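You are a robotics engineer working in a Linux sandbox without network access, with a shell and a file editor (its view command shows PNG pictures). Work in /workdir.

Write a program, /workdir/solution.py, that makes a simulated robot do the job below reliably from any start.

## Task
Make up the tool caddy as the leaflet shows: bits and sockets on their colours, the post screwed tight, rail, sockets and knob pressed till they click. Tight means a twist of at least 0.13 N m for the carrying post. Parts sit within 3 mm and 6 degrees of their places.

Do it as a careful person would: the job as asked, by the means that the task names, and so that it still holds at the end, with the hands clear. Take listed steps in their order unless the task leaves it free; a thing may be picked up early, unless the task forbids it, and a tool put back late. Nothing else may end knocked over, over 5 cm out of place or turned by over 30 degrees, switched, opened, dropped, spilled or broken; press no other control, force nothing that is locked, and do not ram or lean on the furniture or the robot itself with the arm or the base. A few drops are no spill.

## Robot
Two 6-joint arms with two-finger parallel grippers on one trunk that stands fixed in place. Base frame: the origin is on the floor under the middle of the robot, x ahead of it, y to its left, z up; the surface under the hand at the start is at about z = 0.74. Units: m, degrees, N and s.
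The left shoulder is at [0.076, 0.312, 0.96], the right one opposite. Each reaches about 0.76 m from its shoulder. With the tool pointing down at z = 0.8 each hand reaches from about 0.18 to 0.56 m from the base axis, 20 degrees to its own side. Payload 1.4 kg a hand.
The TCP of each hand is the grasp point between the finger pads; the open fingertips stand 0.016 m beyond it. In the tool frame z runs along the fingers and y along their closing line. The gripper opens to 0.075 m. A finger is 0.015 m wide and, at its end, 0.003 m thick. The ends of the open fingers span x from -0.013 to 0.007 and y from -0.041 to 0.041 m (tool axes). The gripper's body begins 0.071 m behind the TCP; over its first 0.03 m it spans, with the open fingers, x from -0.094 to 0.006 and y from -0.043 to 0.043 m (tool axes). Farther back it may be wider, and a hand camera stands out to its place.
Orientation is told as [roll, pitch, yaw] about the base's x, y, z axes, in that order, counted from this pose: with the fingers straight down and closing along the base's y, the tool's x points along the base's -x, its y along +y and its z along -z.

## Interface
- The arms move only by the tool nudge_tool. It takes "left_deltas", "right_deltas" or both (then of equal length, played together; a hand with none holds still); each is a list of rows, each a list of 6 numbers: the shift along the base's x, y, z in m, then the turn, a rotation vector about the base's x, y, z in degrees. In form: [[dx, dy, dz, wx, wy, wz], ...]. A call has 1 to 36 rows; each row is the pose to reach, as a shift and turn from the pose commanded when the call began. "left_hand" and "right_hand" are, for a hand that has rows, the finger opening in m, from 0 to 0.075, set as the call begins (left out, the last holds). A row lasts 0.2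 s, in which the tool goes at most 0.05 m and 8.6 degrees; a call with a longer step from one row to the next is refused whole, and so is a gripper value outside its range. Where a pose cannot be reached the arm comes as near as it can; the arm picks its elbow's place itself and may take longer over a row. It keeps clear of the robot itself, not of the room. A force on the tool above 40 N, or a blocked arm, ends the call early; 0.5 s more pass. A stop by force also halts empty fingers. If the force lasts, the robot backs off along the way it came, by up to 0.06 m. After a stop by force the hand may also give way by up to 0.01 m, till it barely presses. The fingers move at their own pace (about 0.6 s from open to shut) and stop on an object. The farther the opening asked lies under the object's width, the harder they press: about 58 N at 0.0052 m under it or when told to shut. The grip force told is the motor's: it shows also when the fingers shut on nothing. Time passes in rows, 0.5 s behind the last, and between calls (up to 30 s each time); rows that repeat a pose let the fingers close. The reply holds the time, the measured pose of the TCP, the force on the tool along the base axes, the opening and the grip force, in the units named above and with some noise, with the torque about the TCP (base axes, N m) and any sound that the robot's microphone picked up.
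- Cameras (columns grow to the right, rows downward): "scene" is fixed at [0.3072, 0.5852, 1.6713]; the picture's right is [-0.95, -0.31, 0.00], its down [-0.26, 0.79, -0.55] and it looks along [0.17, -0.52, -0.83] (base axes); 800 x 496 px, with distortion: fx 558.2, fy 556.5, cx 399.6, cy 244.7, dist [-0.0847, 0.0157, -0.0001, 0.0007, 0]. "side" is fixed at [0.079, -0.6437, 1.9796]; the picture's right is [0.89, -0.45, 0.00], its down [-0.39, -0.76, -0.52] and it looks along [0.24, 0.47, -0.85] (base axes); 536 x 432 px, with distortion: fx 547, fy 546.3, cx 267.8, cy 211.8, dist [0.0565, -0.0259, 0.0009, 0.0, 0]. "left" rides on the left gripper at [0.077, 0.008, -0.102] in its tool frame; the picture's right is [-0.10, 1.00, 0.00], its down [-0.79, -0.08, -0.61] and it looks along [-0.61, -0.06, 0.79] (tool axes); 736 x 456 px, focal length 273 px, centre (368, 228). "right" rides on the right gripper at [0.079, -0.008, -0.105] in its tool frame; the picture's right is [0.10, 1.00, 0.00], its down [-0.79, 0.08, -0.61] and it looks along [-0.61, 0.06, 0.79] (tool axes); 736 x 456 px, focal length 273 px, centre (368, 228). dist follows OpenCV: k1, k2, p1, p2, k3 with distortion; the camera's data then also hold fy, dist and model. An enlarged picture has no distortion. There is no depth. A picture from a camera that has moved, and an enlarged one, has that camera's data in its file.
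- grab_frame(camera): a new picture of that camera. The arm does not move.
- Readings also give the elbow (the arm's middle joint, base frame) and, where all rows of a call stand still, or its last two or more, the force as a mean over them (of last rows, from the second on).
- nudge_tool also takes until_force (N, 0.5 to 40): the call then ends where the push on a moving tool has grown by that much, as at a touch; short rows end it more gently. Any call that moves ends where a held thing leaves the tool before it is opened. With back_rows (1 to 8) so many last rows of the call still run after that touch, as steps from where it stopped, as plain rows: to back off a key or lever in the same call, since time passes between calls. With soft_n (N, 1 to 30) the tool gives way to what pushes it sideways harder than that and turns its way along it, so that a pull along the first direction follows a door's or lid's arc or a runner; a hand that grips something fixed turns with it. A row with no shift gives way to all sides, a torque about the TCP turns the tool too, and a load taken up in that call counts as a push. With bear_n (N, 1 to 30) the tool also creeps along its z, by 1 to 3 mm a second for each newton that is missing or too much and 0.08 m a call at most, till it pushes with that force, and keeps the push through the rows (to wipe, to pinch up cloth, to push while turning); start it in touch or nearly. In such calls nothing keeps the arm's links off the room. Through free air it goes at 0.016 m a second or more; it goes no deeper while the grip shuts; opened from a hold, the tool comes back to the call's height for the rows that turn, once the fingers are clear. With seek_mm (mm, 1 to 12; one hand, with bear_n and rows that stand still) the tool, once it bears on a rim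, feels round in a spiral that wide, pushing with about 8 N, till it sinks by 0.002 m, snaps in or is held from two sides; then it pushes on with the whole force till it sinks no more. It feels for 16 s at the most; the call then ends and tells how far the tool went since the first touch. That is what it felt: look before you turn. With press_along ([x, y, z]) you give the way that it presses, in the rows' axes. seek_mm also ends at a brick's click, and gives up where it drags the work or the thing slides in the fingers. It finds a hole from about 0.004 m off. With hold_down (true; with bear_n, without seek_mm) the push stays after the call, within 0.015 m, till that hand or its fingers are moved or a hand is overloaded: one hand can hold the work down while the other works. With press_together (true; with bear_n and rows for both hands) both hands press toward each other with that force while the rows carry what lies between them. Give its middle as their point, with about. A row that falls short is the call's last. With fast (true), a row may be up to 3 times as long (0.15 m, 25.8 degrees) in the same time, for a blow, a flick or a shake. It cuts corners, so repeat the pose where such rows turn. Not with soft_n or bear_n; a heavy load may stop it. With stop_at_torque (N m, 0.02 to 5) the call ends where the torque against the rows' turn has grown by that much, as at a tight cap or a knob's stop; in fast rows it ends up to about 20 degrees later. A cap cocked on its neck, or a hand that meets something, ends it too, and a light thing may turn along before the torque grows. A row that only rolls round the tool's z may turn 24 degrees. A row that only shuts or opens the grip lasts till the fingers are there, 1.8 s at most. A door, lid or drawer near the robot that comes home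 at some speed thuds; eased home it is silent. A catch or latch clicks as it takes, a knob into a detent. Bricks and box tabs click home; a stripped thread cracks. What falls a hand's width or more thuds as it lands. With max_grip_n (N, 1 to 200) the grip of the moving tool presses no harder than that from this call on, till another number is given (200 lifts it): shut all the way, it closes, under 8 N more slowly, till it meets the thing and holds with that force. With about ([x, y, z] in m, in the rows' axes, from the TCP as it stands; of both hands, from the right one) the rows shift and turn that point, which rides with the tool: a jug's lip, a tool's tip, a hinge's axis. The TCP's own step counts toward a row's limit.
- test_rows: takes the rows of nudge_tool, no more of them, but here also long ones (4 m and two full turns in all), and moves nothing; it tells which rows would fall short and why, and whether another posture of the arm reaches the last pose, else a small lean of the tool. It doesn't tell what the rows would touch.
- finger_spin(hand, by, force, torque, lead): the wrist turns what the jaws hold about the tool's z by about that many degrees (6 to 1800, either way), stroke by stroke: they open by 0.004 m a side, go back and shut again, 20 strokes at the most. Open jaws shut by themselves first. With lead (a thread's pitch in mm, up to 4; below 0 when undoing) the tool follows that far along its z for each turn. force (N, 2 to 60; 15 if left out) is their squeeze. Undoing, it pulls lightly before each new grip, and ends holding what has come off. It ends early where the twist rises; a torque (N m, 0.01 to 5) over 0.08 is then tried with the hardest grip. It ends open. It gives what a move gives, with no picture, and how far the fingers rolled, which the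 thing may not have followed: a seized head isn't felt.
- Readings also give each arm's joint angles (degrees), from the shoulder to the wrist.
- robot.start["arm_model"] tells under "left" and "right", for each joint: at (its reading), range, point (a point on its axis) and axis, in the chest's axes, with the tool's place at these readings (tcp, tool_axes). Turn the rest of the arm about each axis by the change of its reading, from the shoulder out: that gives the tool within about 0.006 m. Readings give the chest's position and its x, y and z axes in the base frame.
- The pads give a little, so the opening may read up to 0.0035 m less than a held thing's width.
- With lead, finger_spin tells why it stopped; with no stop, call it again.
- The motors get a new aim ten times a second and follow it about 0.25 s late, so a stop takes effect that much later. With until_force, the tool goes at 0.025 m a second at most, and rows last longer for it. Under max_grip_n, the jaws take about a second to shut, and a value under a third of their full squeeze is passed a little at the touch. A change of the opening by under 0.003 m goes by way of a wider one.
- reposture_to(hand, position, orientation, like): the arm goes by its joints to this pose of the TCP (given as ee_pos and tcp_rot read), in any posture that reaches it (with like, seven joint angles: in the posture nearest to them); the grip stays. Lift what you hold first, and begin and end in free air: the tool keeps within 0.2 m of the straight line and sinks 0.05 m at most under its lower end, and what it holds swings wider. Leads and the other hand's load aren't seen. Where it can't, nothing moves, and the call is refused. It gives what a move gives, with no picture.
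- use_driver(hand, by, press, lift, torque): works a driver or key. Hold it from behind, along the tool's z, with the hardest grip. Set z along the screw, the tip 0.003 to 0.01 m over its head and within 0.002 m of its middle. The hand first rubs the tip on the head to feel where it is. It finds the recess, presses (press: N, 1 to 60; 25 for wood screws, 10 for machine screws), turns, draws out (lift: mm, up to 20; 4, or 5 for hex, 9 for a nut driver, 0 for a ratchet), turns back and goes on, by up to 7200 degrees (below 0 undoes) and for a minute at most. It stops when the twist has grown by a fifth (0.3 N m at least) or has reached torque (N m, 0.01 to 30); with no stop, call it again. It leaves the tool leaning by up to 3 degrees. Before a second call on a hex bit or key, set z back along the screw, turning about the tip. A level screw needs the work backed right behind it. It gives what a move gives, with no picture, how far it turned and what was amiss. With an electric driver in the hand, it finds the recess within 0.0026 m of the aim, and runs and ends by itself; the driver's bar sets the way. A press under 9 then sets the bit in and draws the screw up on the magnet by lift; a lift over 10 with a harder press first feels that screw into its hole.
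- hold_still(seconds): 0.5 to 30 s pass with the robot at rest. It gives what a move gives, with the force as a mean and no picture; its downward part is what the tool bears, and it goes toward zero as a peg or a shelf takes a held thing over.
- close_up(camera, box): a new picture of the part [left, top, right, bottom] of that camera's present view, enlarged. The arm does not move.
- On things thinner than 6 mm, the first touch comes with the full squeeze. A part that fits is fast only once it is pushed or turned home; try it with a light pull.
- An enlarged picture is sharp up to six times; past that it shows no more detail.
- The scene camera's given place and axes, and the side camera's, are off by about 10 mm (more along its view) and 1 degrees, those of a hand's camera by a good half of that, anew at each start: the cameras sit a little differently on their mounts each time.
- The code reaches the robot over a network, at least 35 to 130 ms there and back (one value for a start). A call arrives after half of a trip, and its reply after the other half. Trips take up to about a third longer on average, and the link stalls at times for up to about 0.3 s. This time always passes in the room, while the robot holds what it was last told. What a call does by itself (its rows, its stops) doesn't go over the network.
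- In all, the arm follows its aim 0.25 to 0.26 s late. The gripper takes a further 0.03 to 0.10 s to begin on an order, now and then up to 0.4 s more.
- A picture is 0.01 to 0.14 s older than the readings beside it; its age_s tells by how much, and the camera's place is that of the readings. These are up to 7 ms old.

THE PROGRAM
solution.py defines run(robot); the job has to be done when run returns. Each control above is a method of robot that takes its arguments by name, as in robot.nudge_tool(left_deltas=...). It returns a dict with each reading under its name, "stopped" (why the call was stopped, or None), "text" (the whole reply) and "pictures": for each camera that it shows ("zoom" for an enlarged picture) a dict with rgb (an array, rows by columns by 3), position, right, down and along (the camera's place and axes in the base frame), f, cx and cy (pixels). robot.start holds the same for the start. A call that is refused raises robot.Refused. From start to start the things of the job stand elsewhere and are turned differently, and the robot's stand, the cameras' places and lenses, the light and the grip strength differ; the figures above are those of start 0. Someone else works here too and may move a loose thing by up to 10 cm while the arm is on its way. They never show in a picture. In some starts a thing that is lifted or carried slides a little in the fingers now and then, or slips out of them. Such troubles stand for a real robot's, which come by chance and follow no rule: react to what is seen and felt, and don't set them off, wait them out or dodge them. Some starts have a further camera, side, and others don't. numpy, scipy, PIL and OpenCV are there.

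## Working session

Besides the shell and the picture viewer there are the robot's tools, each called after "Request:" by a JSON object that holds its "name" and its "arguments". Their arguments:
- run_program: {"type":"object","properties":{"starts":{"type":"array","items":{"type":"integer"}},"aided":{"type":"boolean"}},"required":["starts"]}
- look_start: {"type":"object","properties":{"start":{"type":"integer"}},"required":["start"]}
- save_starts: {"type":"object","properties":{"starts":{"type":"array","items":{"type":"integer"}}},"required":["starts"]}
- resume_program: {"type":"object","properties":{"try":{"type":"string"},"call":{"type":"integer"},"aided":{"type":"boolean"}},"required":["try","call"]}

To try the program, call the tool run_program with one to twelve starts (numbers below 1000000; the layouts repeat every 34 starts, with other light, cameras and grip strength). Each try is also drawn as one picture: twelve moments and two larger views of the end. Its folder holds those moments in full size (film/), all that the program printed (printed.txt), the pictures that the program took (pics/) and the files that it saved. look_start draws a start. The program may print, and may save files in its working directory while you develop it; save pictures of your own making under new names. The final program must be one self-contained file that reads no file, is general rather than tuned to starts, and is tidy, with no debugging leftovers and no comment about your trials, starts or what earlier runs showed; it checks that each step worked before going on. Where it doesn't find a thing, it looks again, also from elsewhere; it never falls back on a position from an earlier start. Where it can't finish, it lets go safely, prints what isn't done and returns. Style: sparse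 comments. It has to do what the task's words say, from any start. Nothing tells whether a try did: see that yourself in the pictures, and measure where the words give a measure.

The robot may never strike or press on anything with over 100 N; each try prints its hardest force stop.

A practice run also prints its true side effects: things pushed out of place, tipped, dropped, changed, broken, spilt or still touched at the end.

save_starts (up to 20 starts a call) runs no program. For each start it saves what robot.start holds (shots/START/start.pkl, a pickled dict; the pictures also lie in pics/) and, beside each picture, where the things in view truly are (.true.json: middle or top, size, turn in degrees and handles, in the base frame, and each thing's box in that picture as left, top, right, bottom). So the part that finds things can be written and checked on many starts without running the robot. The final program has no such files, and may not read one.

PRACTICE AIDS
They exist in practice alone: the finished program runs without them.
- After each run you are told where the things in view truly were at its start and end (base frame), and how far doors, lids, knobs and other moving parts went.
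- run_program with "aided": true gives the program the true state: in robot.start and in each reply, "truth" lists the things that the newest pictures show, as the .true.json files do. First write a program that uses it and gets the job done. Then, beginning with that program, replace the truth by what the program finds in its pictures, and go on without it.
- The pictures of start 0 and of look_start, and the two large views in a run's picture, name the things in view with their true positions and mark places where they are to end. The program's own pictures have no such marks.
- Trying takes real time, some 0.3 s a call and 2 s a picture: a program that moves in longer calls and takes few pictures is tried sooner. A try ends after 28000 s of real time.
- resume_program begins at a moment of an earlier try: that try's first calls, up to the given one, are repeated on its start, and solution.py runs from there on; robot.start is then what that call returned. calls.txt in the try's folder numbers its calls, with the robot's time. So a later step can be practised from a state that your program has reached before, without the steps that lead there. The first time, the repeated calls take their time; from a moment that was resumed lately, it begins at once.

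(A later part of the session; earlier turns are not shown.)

```bash
cd /workdir; cat src/calib.py src/world.py
```

```text
import numpy as np
from kin import *
from vision import *

SAG = np.r_[np.zeros(12), np.radians([0, 0.04, 0.01, 0.5, 1.2, 0]), np.zeros(6)]
DOUBT = np.r_[np.radians([1, 1, 1, 2.5, 2.5, 2.5]), 0.005, 0.005, 0.012, np.radians([0.5, 0.5, 0.5]),
              np.radians([0.01, 0.03, 0.03, 0.3, 0.6, 0.01]), 0.002, 0.002, 0.003, np.radians([0.2, 0.2, 0.2])]
DOTS = np.array([0, -0.087, DECK * MM])


def small(T):
    return np.concatenate([T[..., :3, 3], turn_of(T[..., :3, :3])], -1)


def calibrate(arms, sightings, base):
    """Fit the arms' errors and the base's place to (view, fit of the base) pairs; gives the base's pose."""
    arms, pivot = list(arms), frame(None, DOTS)
    doubt, mean = np.r_[np.tile(DOUBT, len(arms)), 0.1, 0.1, 1], np.r_[np.tile(SAG, len(arms)), 0, 0, 0]
    x = np.r_[np.concatenate([arm.errors for arm in arms]), 0, 0, 0]
    for _ in range(8):
        weight, pull = np.diag(doubt ** -2.0), (mean - x) / doubt ** 2
        for i, arm in enumerate(arms):
            own = [(view, seen) for view, seen in sightings if view.arm is arm]
            if not own:
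                continue
            q, seen_at = np.array([view.q for view, _ in own]), np.array([seen.pose for _, seen in own]) @ pivot

            def miss(y):
                return small(inv(seen_at) @ inv(arm.camera(q, y[:24])) @ base @ flat(y[24], y[25], 0, y[26]) @ pivot)

            index = np.r_[24 * i + np.arange(24), len(x) - 3 + np.arange(3)]
            r = miss(x[index])
            J = np.stack([miss(x[index] + step) - r for step in np.eye(27) * 1e-6], -1) / 1e-6
            scatter = np.linalg.inv(np.array([seen.weight for _, seen in own]) / 6 + np.eye(6))
            trust = np.linalg.inv(scatter + J[..., :6] @ np.swapaxes(J[..., :6], 1, 2) * np.radians(0.06) ** 2)
            surprise = np.einsum('ni,nij,nj->n', r, trust, r)
            trust /= 1 + surprise[:, None, None] / max(12, np.median(surprise))
            weight[np.ix_(index, index)] += np.einsum('nia,nij,njb->ab', J, trust, J)
            pull[index] -= np.einsum('nia,nij,nj->a', J, trust, r)
        x += np.linalg.solve(weight, pull)
    for i, arm in enumerate(arms):
        arm.errors = x[24 * i:24 * i + 24]
    return base @ flat(x[-3], x[-2], 0, x[-1])


def guess_base(view, base):
    """The base's pose as this one view has it, and how well its colours agree."""
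    turns = rot(2, np.radians(np.arange(0, 360, 3)))
    poses = [frame(turns, view.ground(uv, TABLE + DOTS[2] + dz)) @ frame(None, -DOTS - (BIT_X[NAMES[key]] * MM, 0, 0))
             for key in base.keys for uv in view.spots(key)[:4] for dz in (-0.02, -0.007, 0.007, 0.02)]
    if not poses:
        return 0, None
    poses = np.concatenate(poses)
    merit = colour_score([view], base.shape, poses)
    return merit.max(), poses[merit.argmax()]


def sight_base(view, base, pose, spread):
    found = fit([view], base.shape, pose, spread, pivot=DOTS)
    found.pose = inv(view.pose) @ found.pose
    return [(view, found)] if found.support > 0.7 and found.count > 120 else []


def telling_postures(arm, base, count):
    """Postures that show the base well and together tell most about the arm's errors."""
    rng, n = np.random.default_rng(0), 30000
    poses = frame(aim(rng.uniform(-3.1, 3.1, n), rng.uniform(-0.4, 0.7, n), rng.uniform(-0.4, 0.4, n)),
                  np.c_[base[:2, 3] + rng.uniform(-0.25, 0.25, (n, 2)), rng.uniform(0.9, 0.96, n)])
    q, room = solve(arm.hand, poses)
    q = q[(room > 0.12) & (poses[:, 0, 3] < 0.6) & (poses[:, 0, 3] > 0.22)]
    cameras = arm.camera(q)
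    marks = put(inv(cameras), put(base, np.array([(-80, -87, DECK), (80, -87, DECK), (-106, 0, DECK), (106, 0, DECK)]) * MM))
    u, v = np.moveaxis(marks[..., :2] / marks[..., 2:], -1, 0)
    reach = np.linalg.norm(marks, axis=2).mean(1)
    shown = ((marks[..., 2] > 0.05) & (v > -0.72) & (v < 0.3 * abs(u) - 0.2) & (abs(u) < 1.1)).all(1)
    k = np.flatnonzero(shown & (reach < 0.38) & (cameras[:, 2, 3] - TABLE > np.maximum(0.66 * reach, 0.21)))[:300]
    q, cameras, unit = q[k], cameras[k], np.repeat([0.0007, 0.002], 3)
    changes = [arm.camera(q, arm.errors + step) for step in np.diag(DOUBT) * 1e-3] + [twist(step) @ cameras for step in np.eye(6)[[0, 1, 5]] * 1e-3]
    J = np.stack([small(inv(cameras) @ moved) / unit * 1e3 for moved in changes], -1) if len(k) else np.zeros((0, 6, 27))
    gain, known, chosen = np.swapaxes(J, 1, 2) @ J, np.eye(27), []
    for _ in range(min(count, len(k))):
        chosen.append(np.linalg.slogdet(known + gain)[1].argmax())
        known = known + gain[chosen[-1]]
    return sorted(q[chosen], key=lambda q: q[5] - q[0])
import cv2
import numpy as np
from scipy.optimize import linear_sum_assignment
from kin import *
from vision import *

DEBUG = 0
AREA = np.array([[0.1, -0.8], [1.0, 0.8]])
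HOLES = np.array([(x, y, 0) for x in (-54, -18, 18, 54) for y in (-22.5, 22.5)]) * MM
POST_FLANK = [(z, 9) for z in (24, 32, 40, 48, 56)] + [(z, 11.3) for z in (66, 75, 84)]


class Thing:
    """Turns tells how many ways round it looks the same about its z; 0 for a turned body."""

    def __init__(self, name, solids, keys=(), turns=1, seat=None, grips=()):
        self.name, self.shape, self.keys, self.turns = name, Shape(solids), [NAMES.index(k) for k in keys], turns
        self.pose, self.seat, self.grips, self.fitted = None, seat, grips, False

    @property
    def middle(self):
        return put(self.pose, self.shape.middle)

    @property
    def upright(self):
        return self.pose[2, 2] > 0.94

    def rests(self, fallen):
        """The ways it can lie on a level floor."""
        tilts = [0] + ([np.pi / 2, np.pi] if fallen else []) + ([-np.pi / 2] if fallen and self.turns else [])
        tilts += [np.radians(55), np.radians(125)] if fallen and self.name == 'knob' else []
        for tilt in tilts:
            R = rot(0, tilt)
            yaws = np.arange(0, 360 / max(self.turns, 1), 3 if self.turns else 12) if self.turns or 0 < tilt < 3 else [0]
            yield frame(rot(2, np.radians(yaws)) @ R, (0, 0, -(self.shape.ends @ R[2]).min()))


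def in_range(points):
    x, y = points[..., 0], points[..., 1]
    return (x > 0.19) & (abs(y) < 0.72) & (np.hypot(x - 0.06, abs(y) - 0.3) < 0.8)


def cells(step):
    return np.stack(np.meshgrid(*(np.arange(a, b, step) for a, b in AREA.T), indexing='ij'), -1)


def mosaic(views, z, step):
    """The table as seen from straight above."""
    xy = cells(step)
    points, total, weight = np.dstack([xy, np.full(xy.shape[:2], z)]), 0, 1e-9
    for view in views:
        uv = view.project(points)
        w = (view.sees(uv) * ((view.eye[2] - z) / ((points - view.eye) ** 2).sum(-1)) ** 4)[..., None]
        total, weight = total + w * view.sample(uv), weight + w
    return total / weight


def oblong(tone, step, half, band, yaws, sides=4, zone=1):
    """Where the tone best steps down across all the sides of an oblong: merit, x, y, yaw."""
    n = int((np.hypot(*half) + 1.5 * band) / step)
    u = np.stack(np.meshgrid(*[np.arange(-n, n + 1) * step] * 2, indexing='ij'), -1)
    best = (-1,)
    for yaw in np.radians(yaws):
        local, merit = u @ rot(2, yaw)[:2, :2], zone
        for axis, sign in ((0, -1), (1, -1), (1, 1), (0, 1))[:sides]:
            out = sign * local[..., axis] - half[axis]
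            kernel = -np.sign(out) * (abs(out) < band) * (abs(local[..., 1 - axis]) < half[1 - axis])
            contrast = cv2.filter2D(tone.astype(np.float32), -1, (2 * kernel / abs(kernel).sum()).astype(np.float32))
            merit = merit * np.tanh(np.maximum(contrast, 0.01)) ** (1 / sides)
        at = np.unravel_index(merit.argmax(), merit.shape)
        best = max(best, (merit.max(), *(AREA[0] + step * np.array(at)), yaw))
    return best


def agreed(points, colour, views, most):
    """Those of the points, some way apart, at which most views show the paint."""
    hits, seen = np.zeros((2, len(points)))
    for view in views if len(points) else ():
        uv = view.project(points)[None]
        hits += view.sees(uv)[0] * likeness(view.sample(uv), colour)[0]
        seen += view.sees(uv)[0]
    kept = []
    for point in points[np.argsort(-hits / (seen + 1.5))]:
        if len(kept) < most and all(np.linalg.norm(point - other) > 0.008 for other in kept):
            kept.append(point)
    return kept


class World:
    def __init__(self):
        def seat(x, y, z):
            return frame(None, np.array([x, y, DECK + z]) * MM)

        self.base = Thing('base', base_solids(), ('yellow', 'green'), grips=BASE_GRIPS)
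        self.block, self.leaflet = Thing('block', block_solids(), turns=2), Thing('leaflet', leaflet_solids())
        self.trays = [Thing('tray', tray_solids()) for _ in range(2)]
        spots = ('yellow', 'orange', 'green')
        self.level = Thing('level', level_solids(), ('amber', 'lime'), 2, seat(LEVEL_X, POST_Y, 0), across((0, -20, 20), 0, (20, 25), 16))
        self.driver = Thing('driver', driver_solids(), ('mint',), 1, seat(0, DRIVER_Y, 0), across((-45, -58), 0, [21], 35))
        self.post = Thing('post', post_solids(), (), 0, seat(0, POST_Y, 0), around([80], 22.6))
        self.knob = Thing('knob', knob_solids(), ('brick',), 0, seat(0, POST_Y, 90), around([20], 38))
        self.rail = Thing('rail', rail_solids(), spots, 1, seat(0, RAIL_Y, 0), across((0, -10, 10, -20, 20, -30, 30), 0, [18], 24))
        self.holder = Thing('holder', holder_solids(), spots, 1, seat(0, HOLDER_Y, 0), across((0, -30, 30, -60, 60), 0, (20, 25), 24))
        self.sockets = [Thing(c + ' socket', socket_solids(c), (c,), 0, seat(x, RAIL_Y, 10), around((21, 27), 2 * SOCKET_R[c]))
                        for c, x in SOCKET_X.items()]
        self.bits = [Thing(c + ' bit', bit_solids(c), (c,), 0, seat(x, HOLDER_Y, 4), around([36], 9.3)) for c, x in BIT_X.items()]
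        self.parts = [self.level, self.driver, self.post, self.knob, self.rail, *self.sockets, self.holder, *self.bits]
        self.things = [self.base, self.block, self.leaflet, *self.trays, *self.parts]
        self.table = None

    def known(self, *without):
        return [t for t in self.things if t.pose is not None and t not in without]

    def bodies(self, *without):
        return [(t.shape, t.pose) for t in self.known(self.leaflet, *without)]

    def move_base(self, pose):
        for part in self.parts:
            if part.fitted:
                part.pose = pose @ inv(self.base.pose) @ part.pose
        self.base.pose = pose

    def floor(self, points):
        """The height of what a loose thing would lie on there."""
        z = np.full(len(points), TABLE)
        for thing, top in ((self.trays[0], 4), (self.trays[1], 4), (self.block, 17), (self.base, DECK)):
            if thing.pose is not None:
                z[(abs(put(inv(thing.pose), points)[:, :2]) < thing.shape.hi[:2]).all(1)] = TABLE + top * MM
        return z

    def best_views(self, thing, pose, views, most=4):
        ranked, others = [], self.bodies(thing)
        points = put(pose, thing.shape.middle + 0.4 * (thing.shape.corners() - thing.shape.middle))
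        for view in views:
            uv = view.project(points)
            seen, reach = view.sees(uv), np.linalg.norm(points - view.eye, axis=1)
            if seen.any():
                seen &= view.cast(others, view.rays(uv))[0] > reach
                ranked.append((seen.mean() ** 2 * view.f ** 0.5 / reach.mean(), view))
        return [view for merit, view in sorted(ranked, key=lambda r: -r[0])[:most] if merit > 0]

    def examine(self, thing, pose, views, doubt=4.0, tilt=1.0):
        """Fit a thing near a pose; gives how sure the fit is, and the pose."""
        views = self.best_views(thing, pose, views)
        standing = pose[2, 2] > 0.94
        spread = [doubt, doubt, 1.5 * tilt] if standing else [doubt] * 3
        spread += [tilt, tilt, 0.8 * doubt] if thing.turns else [0.3 * tilt, 0.3 * tilt, 0] if standing else [2 * doubt] * 2 + [0]
        found = fit(views, thing.shape, pose, spread, self.bodies(thing), count=140 if thing.turns else 70)
        paint = colour_score(views, thing.shape, found.pose[None])[0] if views else 0
        if DEBUG > 1: print('     ',thing.name,found.pose[:3,3].round(3),len(views),'%.2f %.2f'%(found.support,paint))
        return found.support ** 2 * paint ** 0.5, found.pose

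    def guesses(self, thing, views, fallen):
        """Poses that would put one of the thing's paints on a patch of that paint."""
        points, _, colours = thing.shape.patches()
        poses = [np.zeros((0, 4, 4))]
        for rest in thing.rests(fallen):
            for key in thing.keys:
                own = points[colours == key]
                spot = put(rest, (own[own[:, 0] < -0.08] if thing is self.driver else own).mean(0)[None])[:, 0]
                found = [np.zeros((0, 3))]
                for view in views:
                    uv = view.spots(key)
                    found.append(view.ground(uv, self.floor(view.ground(uv, TABLE + 0.01 + spot[0, 2])) + spot[0, 2]))
                found = np.concatenate(found)
                found = found[in_range(found)]
                for shape, pose in self.bodies(thing, self.base, *self.trays):
                    found = found[shape.distance(put(inv(pose), found)) > 0.002]
                found = agreed(found, key, views, 8 if len(rest) > 1 else 60)
                poses += [frame(None, place - spot) @ rest for place in found]
        return np.concatenate(poses)

    def post_guesses(self, fallen):
        poses = []
        for rest in list(self.post.rests(fallen))[:2]:
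            xy = cells(0.003 if len(rest) == 1 else 0.006).reshape(-1, 2)
            xy = xy[in_range(xy)]
            if fallen:
                xy = xy[np.linalg.norm(xy - self.post.pose[:2, 3], axis=1) < 0.18]
            places = np.c_[xy, self.floor(np.c_[xy, xy[:, 0] * 0 + TABLE])]
            poses.append((frame(None, places)[:, None] @ rest).reshape(-1, 4, 4))
        return np.concatenate(poses)

    def find(self, thing, views, fallen=False):
        """Look for a thing all over the table; gives how sure the best find is, and its pose."""
        if thing is self.post:
            poses = self.post_guesses(fallen)
            merit = edge_score(views, POST_FLANK, poses)
        else:
            poses = self.guesses(thing, views, fallen)
            merit = colour_score(views, thing.shape, poses) if len(poses) else np.zeros(0)
        best = (0, None)
        marks = put(poses, np.array([thing.shape.middle, thing.shape.middle + [0, 0, 0.02]] + [[0.02, 0, 0]] * (thing.turns > 0)))
        top = merit.max(initial=0)
        for _ in range(4):
            if merit.max(initial=0) <= max(0.5 * top, 0.05):
                break
            k = merit.argmax()
            sure, pose = self.examine(thing, poses[k], views)
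            if not self.overlaps(thing, pose):
                best = max(best, (sure * (merit[k] / top) ** 0.3, pose), key=lambda b: b[0])
            merit[np.linalg.norm(marks - marks[k], axis=-1).max(1) < 0.012] = 0
        return best

    def overlaps(self, thing, pose):
        points = put(pose, thing.shape.patches()[0])
        return any((shape.distance(put(inv(at), points)) < -0.0025).mean() > 0.1 for shape, at in self.bodies(thing))

    def map_table(self, views):
        """The bare wood, the trays, the bit block and the leaflet."""
        step = 0.004
        picture = mosaic(views, TABLE + 0.008, step)
        warmth = 5 * (picture[..., 0] - picture[..., 2]) / (picture.sum(-1) + 1)
        places = np.dstack([cells(step), np.full(warmth.shape, TABLE)]).reshape(-1, 3)
        self.table = warmth > 0.3

        def cold():
            taken = (self.floor(places).reshape(warmth.shape) > TABLE) | (picture.sum(-1) < 5)
            return -np.where(taken, np.median(warmth[self.table]), warmth)

        for tray in self.trays:
            merit, x, y, yaw = oblong(cold(), step, (0.128, 0.118), 0.014, range(-12, 13, 4))
            if DEBUG: print('tray', merit)
            if merit > 0.15:
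                tray.pose = fit(views, tray.shape, flat(x, y, TABLE, yaw), [4, 4, 0, 0, 0, 1.5], count=60).pose
        merit, x, y, yaw = oblong(cold(), step, (0.03, 0.22), 0.035, range(-20, 21, 4), 3, (abs(cells(step) - (0.8, 0)) < (0.22, 0.36)).all(-1))
        if DEBUG: print('leaflet', merit)
        self.leaflet.pose = flat(x, y, TABLE, yaw) @ frame(None, (-0.03, 0, 0)) if merit > 0.12 else None
        in_tray = abs(self.floor(places) - TABLE - 0.004).reshape(warmth.shape) < MM
        merit, x, y, yaw = oblong(warmth * in_tray, step, (0.07, 0.037), 0.01, range(0, 180, 6))
        if DEBUG: print('block', merit)
        if merit > 0.2:
            self.block.pose = self.examine(self.block, flat(x, y, TABLE + 0.004, yaw), views, tilt=0.1)[1]

    def find_bits(self, views):
        """Tell which bit stands in which hole of the block."""
        poses = flat(*self.block.pose[:2, 3], TABLE + 0.004, yaw_of(self.block.pose)) @ frame(None, HOLES)
        views = self.best_views(self.block, self.block.pose, views, 6)
        merit = np.array([colour_score(views, bit.shape, poses) for bit in self.bits])
        for i, k in zip(*linear_sum_assignment(-np.log(merit + 0.05))):
            if merit[i, k] > 0.1:
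                self.bits[i].pose = poses[k]
        return merit
```

```bash
cd /workdir; cat src/plan.py src/job.py
```

```text
import cv2
import numpy as np
from scipy.spatial import ConvexHull
from kin import *
from world import *

MARGINS = (2, 4, 8, 16, 32)
LEANS = (-24, -16, -8, 0, 8, 16, 23, 30, 36, 42, 47)
SKEWS = [(0, 0)] + [(s * skew, r * roll) for skew, roll in ((15, 0), (30, 0), (42, 0), (30, 12), (42, 12), (42, 22))
                    for s in (-1, 1) for r in ((-1, 1) if roll else (0,))]
NO = -1e3


def skin(solids, spacing):
    """Points all over convex solids, about so many mm apart."""
    found = []
    for points in solids:
        for a, b, c in points[ConvexHull(points).simplices]:
            n = int(max(np.linalg.norm(e) for e in (a - b, b - c, c - a)) / (spacing * MM)) + 1
            found += [(i * a + j * b + (n - i - j) * c) / n for i in range(n + 1) for j in range(n + 1 - i)]
    found = np.array(found)
    corners = np.concatenate(solids)
    found = np.concatenate([corners, found])
    return found[np.unique((found / (spacing * MM)).round(), axis=0, return_index=True)[1]]


TIPS = [skin(finger.solids[:2], 3) for finger in FINGERS]
ROOTS = [skin(finger.solids[2:], 10) for finger in FINGERS]
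BODY = np.concatenate([skin(PALM.solids, 18), skin(Shape(camera_solids()).solids, 12)])
SIGHT = np.linspace(0.25, 0.9, 8)[:, None] * (0.077, 0, -0.102)


def apart(pair, opening):
    return np.concatenate([points + (0, side * opening / 2, 0) for points, side in zip(pair, (1, -1))])


class Relief:
    """Heights over the table in mm, widened by several margins."""

    def __init__(self, things, widest=16):
        height = np.zeros((np.diff(AREA, axis=0)[0] / MM).astype(int), np.uint8)
        solids = [put(thing.pose, points) for thing in things for points in thing.shape.solids]
        for points in sorted(solids, key=lambda p: p[:, 2].max()):
            corners = cv2.convexHull(((points[:, 1::-1] - AREA[0, ::-1]) / MM * 8).astype(np.int32))
            cv2.fillConvexPoly(height, corners, int(np.clip((points[:, 2].max() - TABLE) / MM + 0.5, 0, 255)), shift=3)
        self.maps, done = {}, 0.8
        for margin in MARGINS[:MARGINS.index(widest) + 1]:
            size = 2 * int(round(margin - done)) + 1
            self.maps[margin] = height = cv2.dilate(height, cv2.getStructuringElement(cv2.MORPH_ELLIPSE if margin < 32 else cv2.MORPH_RECT, (size, size)))
            done = margin

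    def under(self, points, margin):
        height = self.maps[margin]
        i, j = (np.clip((points[..., k] - AREA[0, k]) / MM + 0.5, 0, height.shape[k] - 1).astype(np.int32) for k in (0, 1))
        return height[i, j]

    def gaps(self, poses, points, *margins):
        """For each margin and pose, how far (mm) the lowest of the points stays over the relief."""
        points = put(poses.astype(np.float32), points.astype(np.float32))
        height = (points[..., 2] - TABLE) / MM
        return [(height - self.under(points, margin)).min(-1) for margin in margins]


def rate(arm, poses, openings, relief):
    """How good each pose of the hand is, for reach and for clearance."""
    shape, poses, openings = poses.shape[:-2], poses.reshape(-1, 4, 4), np.broadcast_to(openings, poses.shape[:-2]).ravel()
    merit, k = np.full(len(poses), NO), np.flatnonzero(poses[:, 2, 2] < -0.6)
    room = np.minimum(arm.room(poses[k]), arm.room(raised(poses[k], 0.06)))
    k, room = k[room > 0.03], room[room > 0.03]
    tilt = np.arccos(np.minimum(-poses[k, 2, 2], 1))
    merit[k] = -2.2 * tilt ** 2 - 4 * np.maximum(0.3 - room, 0) - 0.05 * abs(arm.joints(poses[k])[:, 5])
    for opening in np.unique(openings[k]):
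        j = k[openings[k] == opening]
        tight, fair, wide = (gap > 0.8 for gap in relief.gaps(poses[j], apart(TIPS, opening), 2, 4, 8))
        merit[j] += np.where(tight, -1.2 * ~fair - 0.4 * ~wide, NO)
        j = j[tight]
        near, far = relief.gaps(poses[j], np.concatenate([apart(ROOTS, opening), BODY]), 8, 16)
        merit[j] += np.where(near > 4, -0.8 * (far < 12) - 2.5 * (relief.gaps(poses[j], SIGHT, 8)[0] < -18), NO)
    return np.maximum(merit, NO).reshape(shape)


class Holds:
    """The ways to hold a thing: poses of the hand in the thing's frame, each in several turns about its z."""

    def __init__(self, thing):
        ways = [(lean, 0) for lean in LEANS]
        if not thing.upright and not thing.turns:
            ways += [(lean, back) for lean in (40, 46, 52, 90, 128, 134, 140, 180) for back in (3, 7, 11, 13.5, 16)]
        poses, widths, costs = [], [], []
        for x, y, z, heading, width in thing.grips:
            for lean, back in ways:
                centre = np.array([x, y, thing.shape.middle[2] / MM + 2 if back and thing.name != 'post' else z - 20 * (back > 0)])
                poses.append(frame(aim(np.radians(heading), np.radians(lean)), centre * MM) @ frame(None, (0, 0, -back * MM)))
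                widths.append(width * MM)
                costs.append(abs(x - thing.grips[0][0]) / 40 * (thing.seat is not None) + back / 8 + 0.3 * (z != thing.grips[0][2]))
        self.poses, self.widths, self.costs = np.array(poses), np.array(widths), np.array(costs)
        self.spins = frame(rot(2, np.arange(thing.turns or 36) * 2 * np.pi / (thing.turns or 36)))

    def at(self, pose):
        return pose @ self.spins @ self.poses[:, None]

    def rate(self, arms, pose, play, relief):
        """Merits by arm, hold and turn, with the fingers this much wider than the thing."""
        return np.array([rate(arm, self.at(pose), self.widths[:, None] + play, relief) for arm in arms])


def footprint(thing):
    return skin(thing.shape.solids, 8)


def resting_places(world, thing, arms, relief, towards, keep_off=None):
    """Free, level places to put a thing down, handy for one arm or both."""
    xy = cells(0.02).reshape(-1, 2)
    reach = np.array([np.hypot(xy[:, 0] - 0.06, xy[:, 1] - ARM_Y[arm.hand]) for arm in arms])
    good = (xy[:, 0] > 0.235) & (abs(xy[:, 1]) < 0.5) & (reach.min(0) < 0.5) & world.table[::5, ::5].ravel() | False
    xy, reach = xy[good], reach[:, good]
    places = np.c_[xy, world.floor(np.c_[xy, np.full(len(xy), TABLE)])]
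    unhandy = np.maximum(abs(reach - 0.38) - 0.05, 0) * 10
    detour = np.linalg.norm(xy - towards[:2], axis=1) + np.linalg.norm(xy - thing.middle[:2], axis=1)
    crowding = 0.01 * np.minimum(cv2.blur(relief.maps[16], (90, 90))[::20, ::20].ravel()[good], 30)
    points, found = footprint(thing), []
    rests = list(thing.rests(not thing.upright and not thing.turns))[:2]
    for rest in np.concatenate([r[::max(len(r) * max(thing.turns, 1) // 12, 1)] for r in rests]):
        poses = frame(None, places - put(rest, thing.shape.middle) * (1, 1, 0)) @ rest
        spots = put(poses, points)
        free = (relief.under(spots, 16) == ((places[:, 2:] - TABLE) / MM).round()).all(1) & (places[:, 2] < TABLE + 0.01)
        free &= spots[..., 0].min(1) > 0.2
        if keep_off is not None:
            free &= (keep_off.under(spots, 16) == 0).all(1)
        for cost in (*unhandy, unhandy.max(0)):
            cost = np.where(free, cost + detour + crowding, np.inf)
            for _ in range(1 if thing.turns or len(rests) > 1 else 3):
                if np.isfinite(cost.min()):
                    found.append(poses[cost.argmin()])
                    cost[np.linalg.norm(xy - xy[cost.argmin()], axis=1) < 0.08] = np.inf
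    return found


class Step:
    """One arm takes a thing with the hand at `grasp` and sets it at `target`, holding it as `hold`."""

    def __init__(self, merit, arm, grasp, opening, hold, width, target, final):
        self.merit, self.arm, self.grasp, self.opening = merit, arm, grasp, opening
        self.hold, self.width, self.target, self.final = hold, width, target, final


def pick_options(thing, holds, arms, relief, bare, rough):
    """By arm and hold: the best merit, the hand's pose and its opening. A rough pick turns a bar as the fingers shut."""
    poses, openings, costs = [holds.at(thing.pose)], [holds.widths + 0.016], [0]
    for skew, roll in np.radians(SKEWS[1:]) if rough else [(0, 0)]:
        turned = poses[0].copy()
        turned[..., :3, :3] = rot(2, skew) @ turned[..., :3, :3] @ rot(0, roll)
        opening = holds.widths + (0.008 if not rough else 0.018 + 0.05 * abs(skew))
        turned[..., 2, 3] += abs(np.sin(roll)) * 0.022
        poses.append(turned), openings.append(np.minimum(opening, 0.075)), costs.append(0.3 + 3 * abs(skew) + 5 * abs(roll))
    poses, openings = np.stack(poses, 1), np.stack(openings, 1)
    merit = np.array([rate(arm, poses, openings[..., None], relief) for arm in arms]) - np.array(costs)[:, None]
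    if rough:
        k = np.nonzero(merit.max(0) > NO / 2)
        held = poses[k] @ inv(holds.poses[k[0]])
        held = np.array([flat(*pose[:2, 3], thing.pose[2, 3], yaw_of(pose)) for pose in held]).reshape(-1, 4, 4)
        merit[(slice(None), *k)] -= 4 * (bare.gaps(held, footprint(thing), 4)[0] < -3) * (k[1] > 0)
    merit = merit.reshape(len(arms), len(poses), -1)
    best, index = merit.argmax(-1), np.arange(len(poses))
    return merit.max(-1), poses.reshape(len(poses), -1, 4, 4)[index, best], openings[index, best // len(holds.spins)]


def plan_step(world, thing, arms, keep_off=None):
    """The first step on the best way to bring a part to its seat, or with keep_off just out of the way."""
    relief, bare = Relief(world.known()), Relief(world.known(thing))
    holds, seat = Holds(thing), world.base.pose @ thing.seat
    starts = [pick_options(thing, holds, arms, relief, bare, False)]
    ends = holds.rate(arms, seat, 0.005, bare) - holds.costs[:, None] if keep_off is None else None
    if thing is world.post and keep_off is None:
        ends = np.where(holds.poses[:, None, 2, 2] < -0.9999, ends + spinning(arms, holds.at(seat)), NO)

    def step(merit, start, place, pose, final):
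        total = start[0] + place.max(-1)
        a, h = np.unravel_index(total.argmax(), total.shape)
        target = pose @ holds.spins[place[a, h].argmax()]
        return Step(merit + total[a, h], arms[a], start[1][a, h], start[2][a, h], holds.poses[h], holds.widths[h], target, final)

    steps = [step(0, starts[0], ends, seat, True)] if keep_off is None else []
    if not steps or steps[0].merit < -3.5:
        if thing.turns and starts[0][0].max() < -2.5:
            starts.append(pick_options(thing, holds, arms, relief, bare, True))
        places = resting_places(world, thing, arms, bare, seat[:3, 3], keep_off)
        merits = np.array([holds.rate(arms, pose, 0.016, bare) - holds.costs[:, None] for pose in places])
        worth = np.zeros(len(places))
        if keep_off is None and places:
            best = merits.max(-1)
            worth = (best + ends.max(-1)).max((1, 2))
            for _ in range(2):
                onward = (best + worth[:, None, None]).max(0) - 2.5
                worth = np.maximum(worth, (best + onward).max((1, 2)))
        steps += [step(w - 2.5, start, merit, pose, False) for start in starts for w, merit, pose in zip(worth, merits, places)]
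    best = max(steps, key=lambda s: s.merit, default=None)
    return best if best and best.merit > NO / 2 else None


def spinning(arms, poses):
    """No merit where the wrist could not turn a quarter both ways from the pose."""
    room = np.array([np.min([arm.room(poses @ frame(rot(2, a))) for a in np.radians((-50, -25, 0, 25, 50))], 0) for arm in arms])
    return np.where(room > 0.03, -4 * np.maximum(0.3 - room, 0), NO)


def plan_drag(world, arms):
    """Where to draw the base so that all its seats are in easy reach: (step, parts in the way)."""
    base = world.base
    shifts = np.array([(x, y, 0) for x in np.arange(-0.22, 0.06, 0.01) for y in np.arange(-0.12, 0.125, 0.01)]).round(3)
    poses = frame(None, shifts) @ base.pose

    def reach(points):
        return np.array([np.hypot(points[..., 0] - 0.06, points[..., 1] - ARM_Y[arm.hand]) for arm in arms])

    stud = reach(put(poses, world.post.seat[None, :3, 3])[:, 0]).min(0)
    cost = 6 * np.linalg.norm(shifts, axis=1) + 100 * np.maximum(stud - 0.462, 0) + 2 * shifts.any(1)
    for part in world.parts:
        far = reach(put(poses, part.seat[None, :3, 3])[:, 0])
        if part in world.bits and part.pose is not None:
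            far = np.maximum(far, reach(part.middle)[:, None])
        cost += 60 * np.maximum(far.min(0) - 0.56, 0) ** 2 / 0.1
    rim = skin([np.array([(x, y, z) for x in (-0.125, 0.125) for y in (-0.098, 0.098) for z in (0, MM)])], 8)
    cost += 100 * (put(poses, rim)[..., 0].min(1) < 0.215)
    fixed, whole = Relief(world.known(base, *world.parts)), Relief(world.known(base))
    holds, options = Holds(base), []
    first = holds.rate(arms, base.pose, 0.012, Relief(world.known())).max(-1)
    loose = [part for part in world.known() if part in world.parts and not part.fitted]
    for k in np.argsort(cost)[:150]:
        if not shifts[k].any():
            options.append((cost[k], k, []))
            continue
        swept = put(between(base.pose, poses[k], 12), rim)
        if fixed.under(swept, 2).any():
            continue
        cost[k] += 3 * fixed.under(swept, 8).any(1).mean()
        local = [put(inv(base.pose), put(part.pose, footprint(part)))[:, :2] for part in loose] if not options else local
        way = put(inv(base.pose), poses[k, :3, 3])[:2] * np.linspace(0, 1, 12)[:, None, None]
        near = [(abs(p - way) - (0.125, 0.098)).max(-1).min(1) for p in local]
        blocking = [part for part, gap in zip(loose, near) if gap.min() < min(0.012, gap[0] - 0.002)]
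        options.append((cost[k] + 1.5 * len(blocking), k, blocking))
    for _, k, blocking in sorted(options, key=lambda o: o[0])[:10]:
        if not shifts[k].any():
            return None, []
        total = first + np.array([np.where(arm.room(holds.at(poses[k])[:, 0]) > 0.05, 0, NO) for arm in arms])
        total -= 8 * abs(np.cross(put(base.pose, holds.poses[:, :3, 3]) - base.pose[:3, 3], shifts[k])[:, 2]) / np.linalg.norm(shifts[k])
        a, h = np.unravel_index(total.argmax(), total.shape)
        if total[a, h] > NO / 2:
            return Step(total[a, h], arms[a], base.pose @ holds.poses[h], holds.widths[h] + 0.012, holds.poses[h], holds.widths[h],
                        poses[k], False), blocking
    return None, []
import numpy as np
from kin import *
from arm import *
from calib import *
from plan import *

WIDE = (108, 0, 628, 322)
SURVEY = [(25, 0.27, 0.97, 12), (-20, 0.27, 0.97, 14), (-55, 0.32, 0.97, 14), (-45, 0.45, 0.97, 22), (-12, 0.43, 0.97, 22), (20, 0.43, 0.97, 22)]
PARK = (35, 0.25, 0.96, 0)
HAND = np.concatenate([apart(TIPS, 0.02)[::6], apart(TIPS, 0.06)[::6], apart(ROOTS, 0.05), BODY])


def station(arm, bearing, reach, z, lean):
    bearing = np.radians(bearing) * np.sign(ARM_Y[arm.hand])
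    return frame(aim(bearing, np.radians(lean)), (0.06 + reach * np.cos(bearing), ARM_Y[arm.hand] + reach * np.sin(bearing), z))


class Job:
    def __init__(self, robot):
        self.robot, self.world = robot, World()
        self.arms = [Arm(robot, hand) for hand in ARM_Y]
        self.views, self.out = [], None
        for arm in self.arms:
            arm.errors = SAG.copy()

    def look(self, arm, points=None, margin=20):
        """A picture from the hand, enlarged round the points if any are given."""
        box = WIDE
        if points is not None:
            seen = put(inv(arm.camera(arm.q)), points)
            uv = seen[:, :2] / np.maximum(seen[:, 2:], 0.03) * arm.lens[0] + arm.lens[1]
            size = 2 * arm.lens[1]
            lo, hi = np.clip(uv.min(0) - margin, 0, size), np.clip(uv.max(0) + margin, 0, size)
            half = size / 2 * np.clip(((hi - lo) / size).max(), 0.25, 1)
            middle = np.clip((lo + hi) / 2, half, size - half)
            box = (*(middle - half), *(middle + half))
        for _ in range(3):
            before = arm.camera(arm.q)
            view = View(self.robot.close_up(camera=arm.hand, box=[int(round(v)) for v in box])['pictures']['zoom'], arm)
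            if np.linalg.norm(small(inv(before) @ view.pose) * (1, 1, 1, 0.2, 0.2, 0.2)) < 0.002:
                break
            print('   still moving')
            arm.play(arm.order[None])
        return view

    def survey(self):
        base, sightings, best = self.world.base, [], 0
        for arm in self.arms:
            arm.follow([arm.joints(station(arm, *PARK))], 2, 0)
        for arm in self.arms:
            for place in SURVEY:
                arm.follow([arm.joints(station(arm, *place))], 2)
                self.views.append(self.look(arm))
            for view in self.views[-len(SURVEY):]:
                merit, pose = guess_base(view, base)
                if merit > 0.4:
                    sightings += sight_base(view, base, pose, [3, 3, 8, 3.5, 3.5, 1.5])
                if merit > best and not arm is self.arms[1] or merit > best + 0.1:
                    best, base.pose = merit, flat(*pose[:2, 3], TABLE, yaw_of(pose))
            base.pose = calibrate(self.arms, sightings, base.pose)
            for q in telling_postures(arm, base.pose, 6):
                arm.follow([q], 2)
                view = self.look(arm, put(base.pose, base.shape.corners()))
                self.views.append(view)
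                merit, pose = guess_base(view, base)
                if merit > 0.4:
                    sightings += sight_base(view, base, pose, [3, 3, 8, 3.5, 3.5, 1.5])
            arm.follow([arm.joints(station(arm, *PARK))], 2)
        for spread in ([2, 2, 2, 0.5, 0.5, 0.5], [1, 1, 1, 0.25, 0.25, 0.25], None):
            base.pose = calibrate(self.arms, sightings, base.pose)
            for view in self.views:
                view.place()
            if spread:
                sightings = sum((sight_base(view, base, base.pose, spread) for view in self.views), [])
        print('sightings', [sum(v.arm is a for v, _ in sightings) for a in self.arms])

    def take_stock(self):
        world = self.world
        world.map_table(self.views)
        world.find_bits(self.views)
        for part in (world.holder, world.rail, world.driver, world.level, world.knob, *world.sockets, world.post):
            sure, pose = world.find(part, self.views)
            part.pose = pose if sure > 0.2 else None
            print(part.name[:4], round(sure, 2), end=' ')

    def travel(self, arm, goal, opening=None, load=None):
        """Go up, over and down to a pose, no higher than the way needs. Load is a part and its hold."""
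        if self.out is not None and self.out is not arm:
            self.park()
        self.out, points, here = arm, HAND, arm.true(arm.order)
        if load:
            points = np.concatenate([points, put(inv(load[1]), footprint(load[0]))])
        relief = Relief(self.world.known(*(load or ())[:1]), 32)
        for z in np.arange(min(here[2, 3], goal[2, 3]), 0.99, 0.015):
            ends = [raised(pose, max(z - pose[2, 3], 0)) for pose in (here, goal)]
            if relief.gaps(arm.true(np.linspace(*arm.joints(np.array(ends)), 25)), points, 32)[0].min() > 28:
                break
        if ends[0][2, 3] > here[2, 3] + 0.003:
            arm.line(ends[0])
        arm.follow([arm.joints(ends[1])], 1.0 if load else 1.8, opening, 1)
        if np.linalg.norm(small(inv(arm.pose) @ ends[1]) * (1, 1, 1, 0.2, 0.2, 0.2)) > 0.007:
            print('   resync', small(inv(arm.pose) @ ends[1]).round(3)); arm.play(arm.order[None]); arm.order = arm.q
        if ends[1][2, 3] > goal[2, 3] + 0.003:
            arm.line(goal, 0.7, rest=1)

    def park(self):
        arm = self.out
        if arm is not None:
            self.travel(arm, station(arm, *PARK), 0.0)
            self.out = None

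    def sight_caddy(self, view, about, held=()):
        """The base's pose as the hand sees it from where it now is."""
        world = self.world
        found = fit([view], world.base.shape, world.base.pose, [3, 3, 1.2, 0.3, 0.3, 1], world.bodies(world.base, *held[:1]) + [held[1:]] * bool(held),
                    about, 200)
        print('   base %.2f %d' % (found.support, found.count), (small(inv(world.base.pose) @ found.pose) * np.repeat([1e3, 57.3], 3)).round(1))
        if found.support < 0.55:
            return None
        world.move_base(flat(*found.pose[:2, 3], TABLE, yaw_of(found.pose)))
        return found.pose

    def pick(self, part, step):
        arm, world = step.arm, self.world
        self.travel(arm, raised(step.grasp, 0.05), step.opening)
        view = self.look(arm, put(part.pose, part.shape.corners()), 40)
        was = part.pose
        if part is world.base:
            self.sight_caddy(view, step.hold[:3, 3])
        else:
            sure, pose = world.examine(part, was, [view], 3, 0.4)
            print('   pick %.2f' % sure, (small(inv(was) @ pose) * np.repeat([1e3, 57.3], 3)).round(1))
            part.pose = pose
        grasp = flat(*part.pose[:3, 3], yaw_of(part.pose @ inv(was)) * bool(part.turns)) @ frame(None, -was[:3, 3]) @ step.grasp
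        arm.settle(raised(grasp, 0.012), near=0.001, tries=2)
        arm.settle(grasp, 0.3, 0.001, 3)
        before = arm.pose
        arm.grip(0)
        held = inv(part.pose) @ arm.pose
        print('   grip %.1f of %.1f' % (arm.opening * 1e3, step.width * 1e3), (small(inv(step.hold) @ held) * np.repeat([1e3, 57.3], 3)).round(1))

    def in_hand(self, part, step, view):
        arm, world = step.arm, self.world
        pose = view.tool @ inv(step.hold)
        found = fit([view], part.shape, pose, [2, 0.6, 1.2, 0.4, 1.5, 0.5 * (part.turns > 0)], world.bodies(part), step.hold[:3, 3])
        print('   held %.2f %d' % (found.support, found.count), (small(inv(pose) @ found.pose) * np.repeat([1e3, 57.3], 3)).round(1))
        return inv(found.pose) @ view.tool

    def let_go(self, arm, width, play):
        arm.play(arm.q[None])
        arm.grip(width + play)
        arm.line(raised(arm.pose, 0.045), 0.6)

    def set_down(self, part, step):
        arm = step.arm
        self.travel(arm, raised(step.target @ step.hold, 0.025), load=(part, step.hold))
        hold = self.in_hand(part, step, self.look(arm))
        arm.settle(raised(step.target @ hold, 0.004), near=0.002, tries=1)
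        arm.line(raised(arm.true(arm.order), -0.007), 0.15)
        print('   down', ((arm.pose @ inv(hold))[:3, 3] - step.target[:3, 3]) * 1e3)
        part.pose = step.target
        self.let_go(arm, step.width, 0.016)

    def drag_base(self, step):
        arm, base = step.arm, self.world.base
        self.pick(base, step)
        hold = inv(base.pose) @ arm.pose
        arm.line(step.target @ hold, 0.3)
        for _ in range(2):
            arm.line(frame(None, (step.target @ hold - arm.pose)[:3, 3]) @ arm.true(arm.order), 0.2)
        moved = arm.pose @ inv(hold)
        self.world.move_base(flat(*moved[:2, 3], TABLE, yaw_of(moved)))
        self.let_go(arm, step.width, 0.012)
        arm.line(raised(arm.pose, 0.05))
        self.sight_caddy(self.look(arm), np.zeros(3))

    def line_up(self, part, step, depth):
        """Bring a held part over its seat and measure both; gives the hand's pose with the part seated, and the hold."""
        arm, world = step.arm, self.world
        spin = inv(world.base.pose @ part.seat) @ step.target
        self.travel(arm, raised(step.target @ step.hold, depth + 0.014), load=(part, step.hold))
        view = self.look(arm)
        hold = self.in_hand(part, step, view)
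        base = self.sight_caddy(view, part.seat[:3, 3], (part, part.shape, view.tool @ inv(hold)))
        seat = base @ part.seat
        carrier = world.rail if part in world.sockets else world.holder if part in world.bits else world.post if part is world.knob else None
        if carrier:
            pose = base @ inv(world.base.pose) @ carrier.pose
            found = fit([view], carrier.shape, pose, [1, 1, 0.5, 0.05, 0.05, 0.4 * carrier.turns],
                        world.bodies(carrier, part, world.base) + [(part.shape, view.tool @ inv(hold))], put(inv(carrier.seat), part.seat[:3, 3]))
            print('   carrier %.2f %d' % (found.support, found.count), (small(inv(base @ carrier.seat) @ found.pose) * np.repeat([1e3, 57.3], 3)).round(1))
            seat = found.pose @ inv(carrier.seat) @ part.seat
        return seat @ spin @ hold, hold
```

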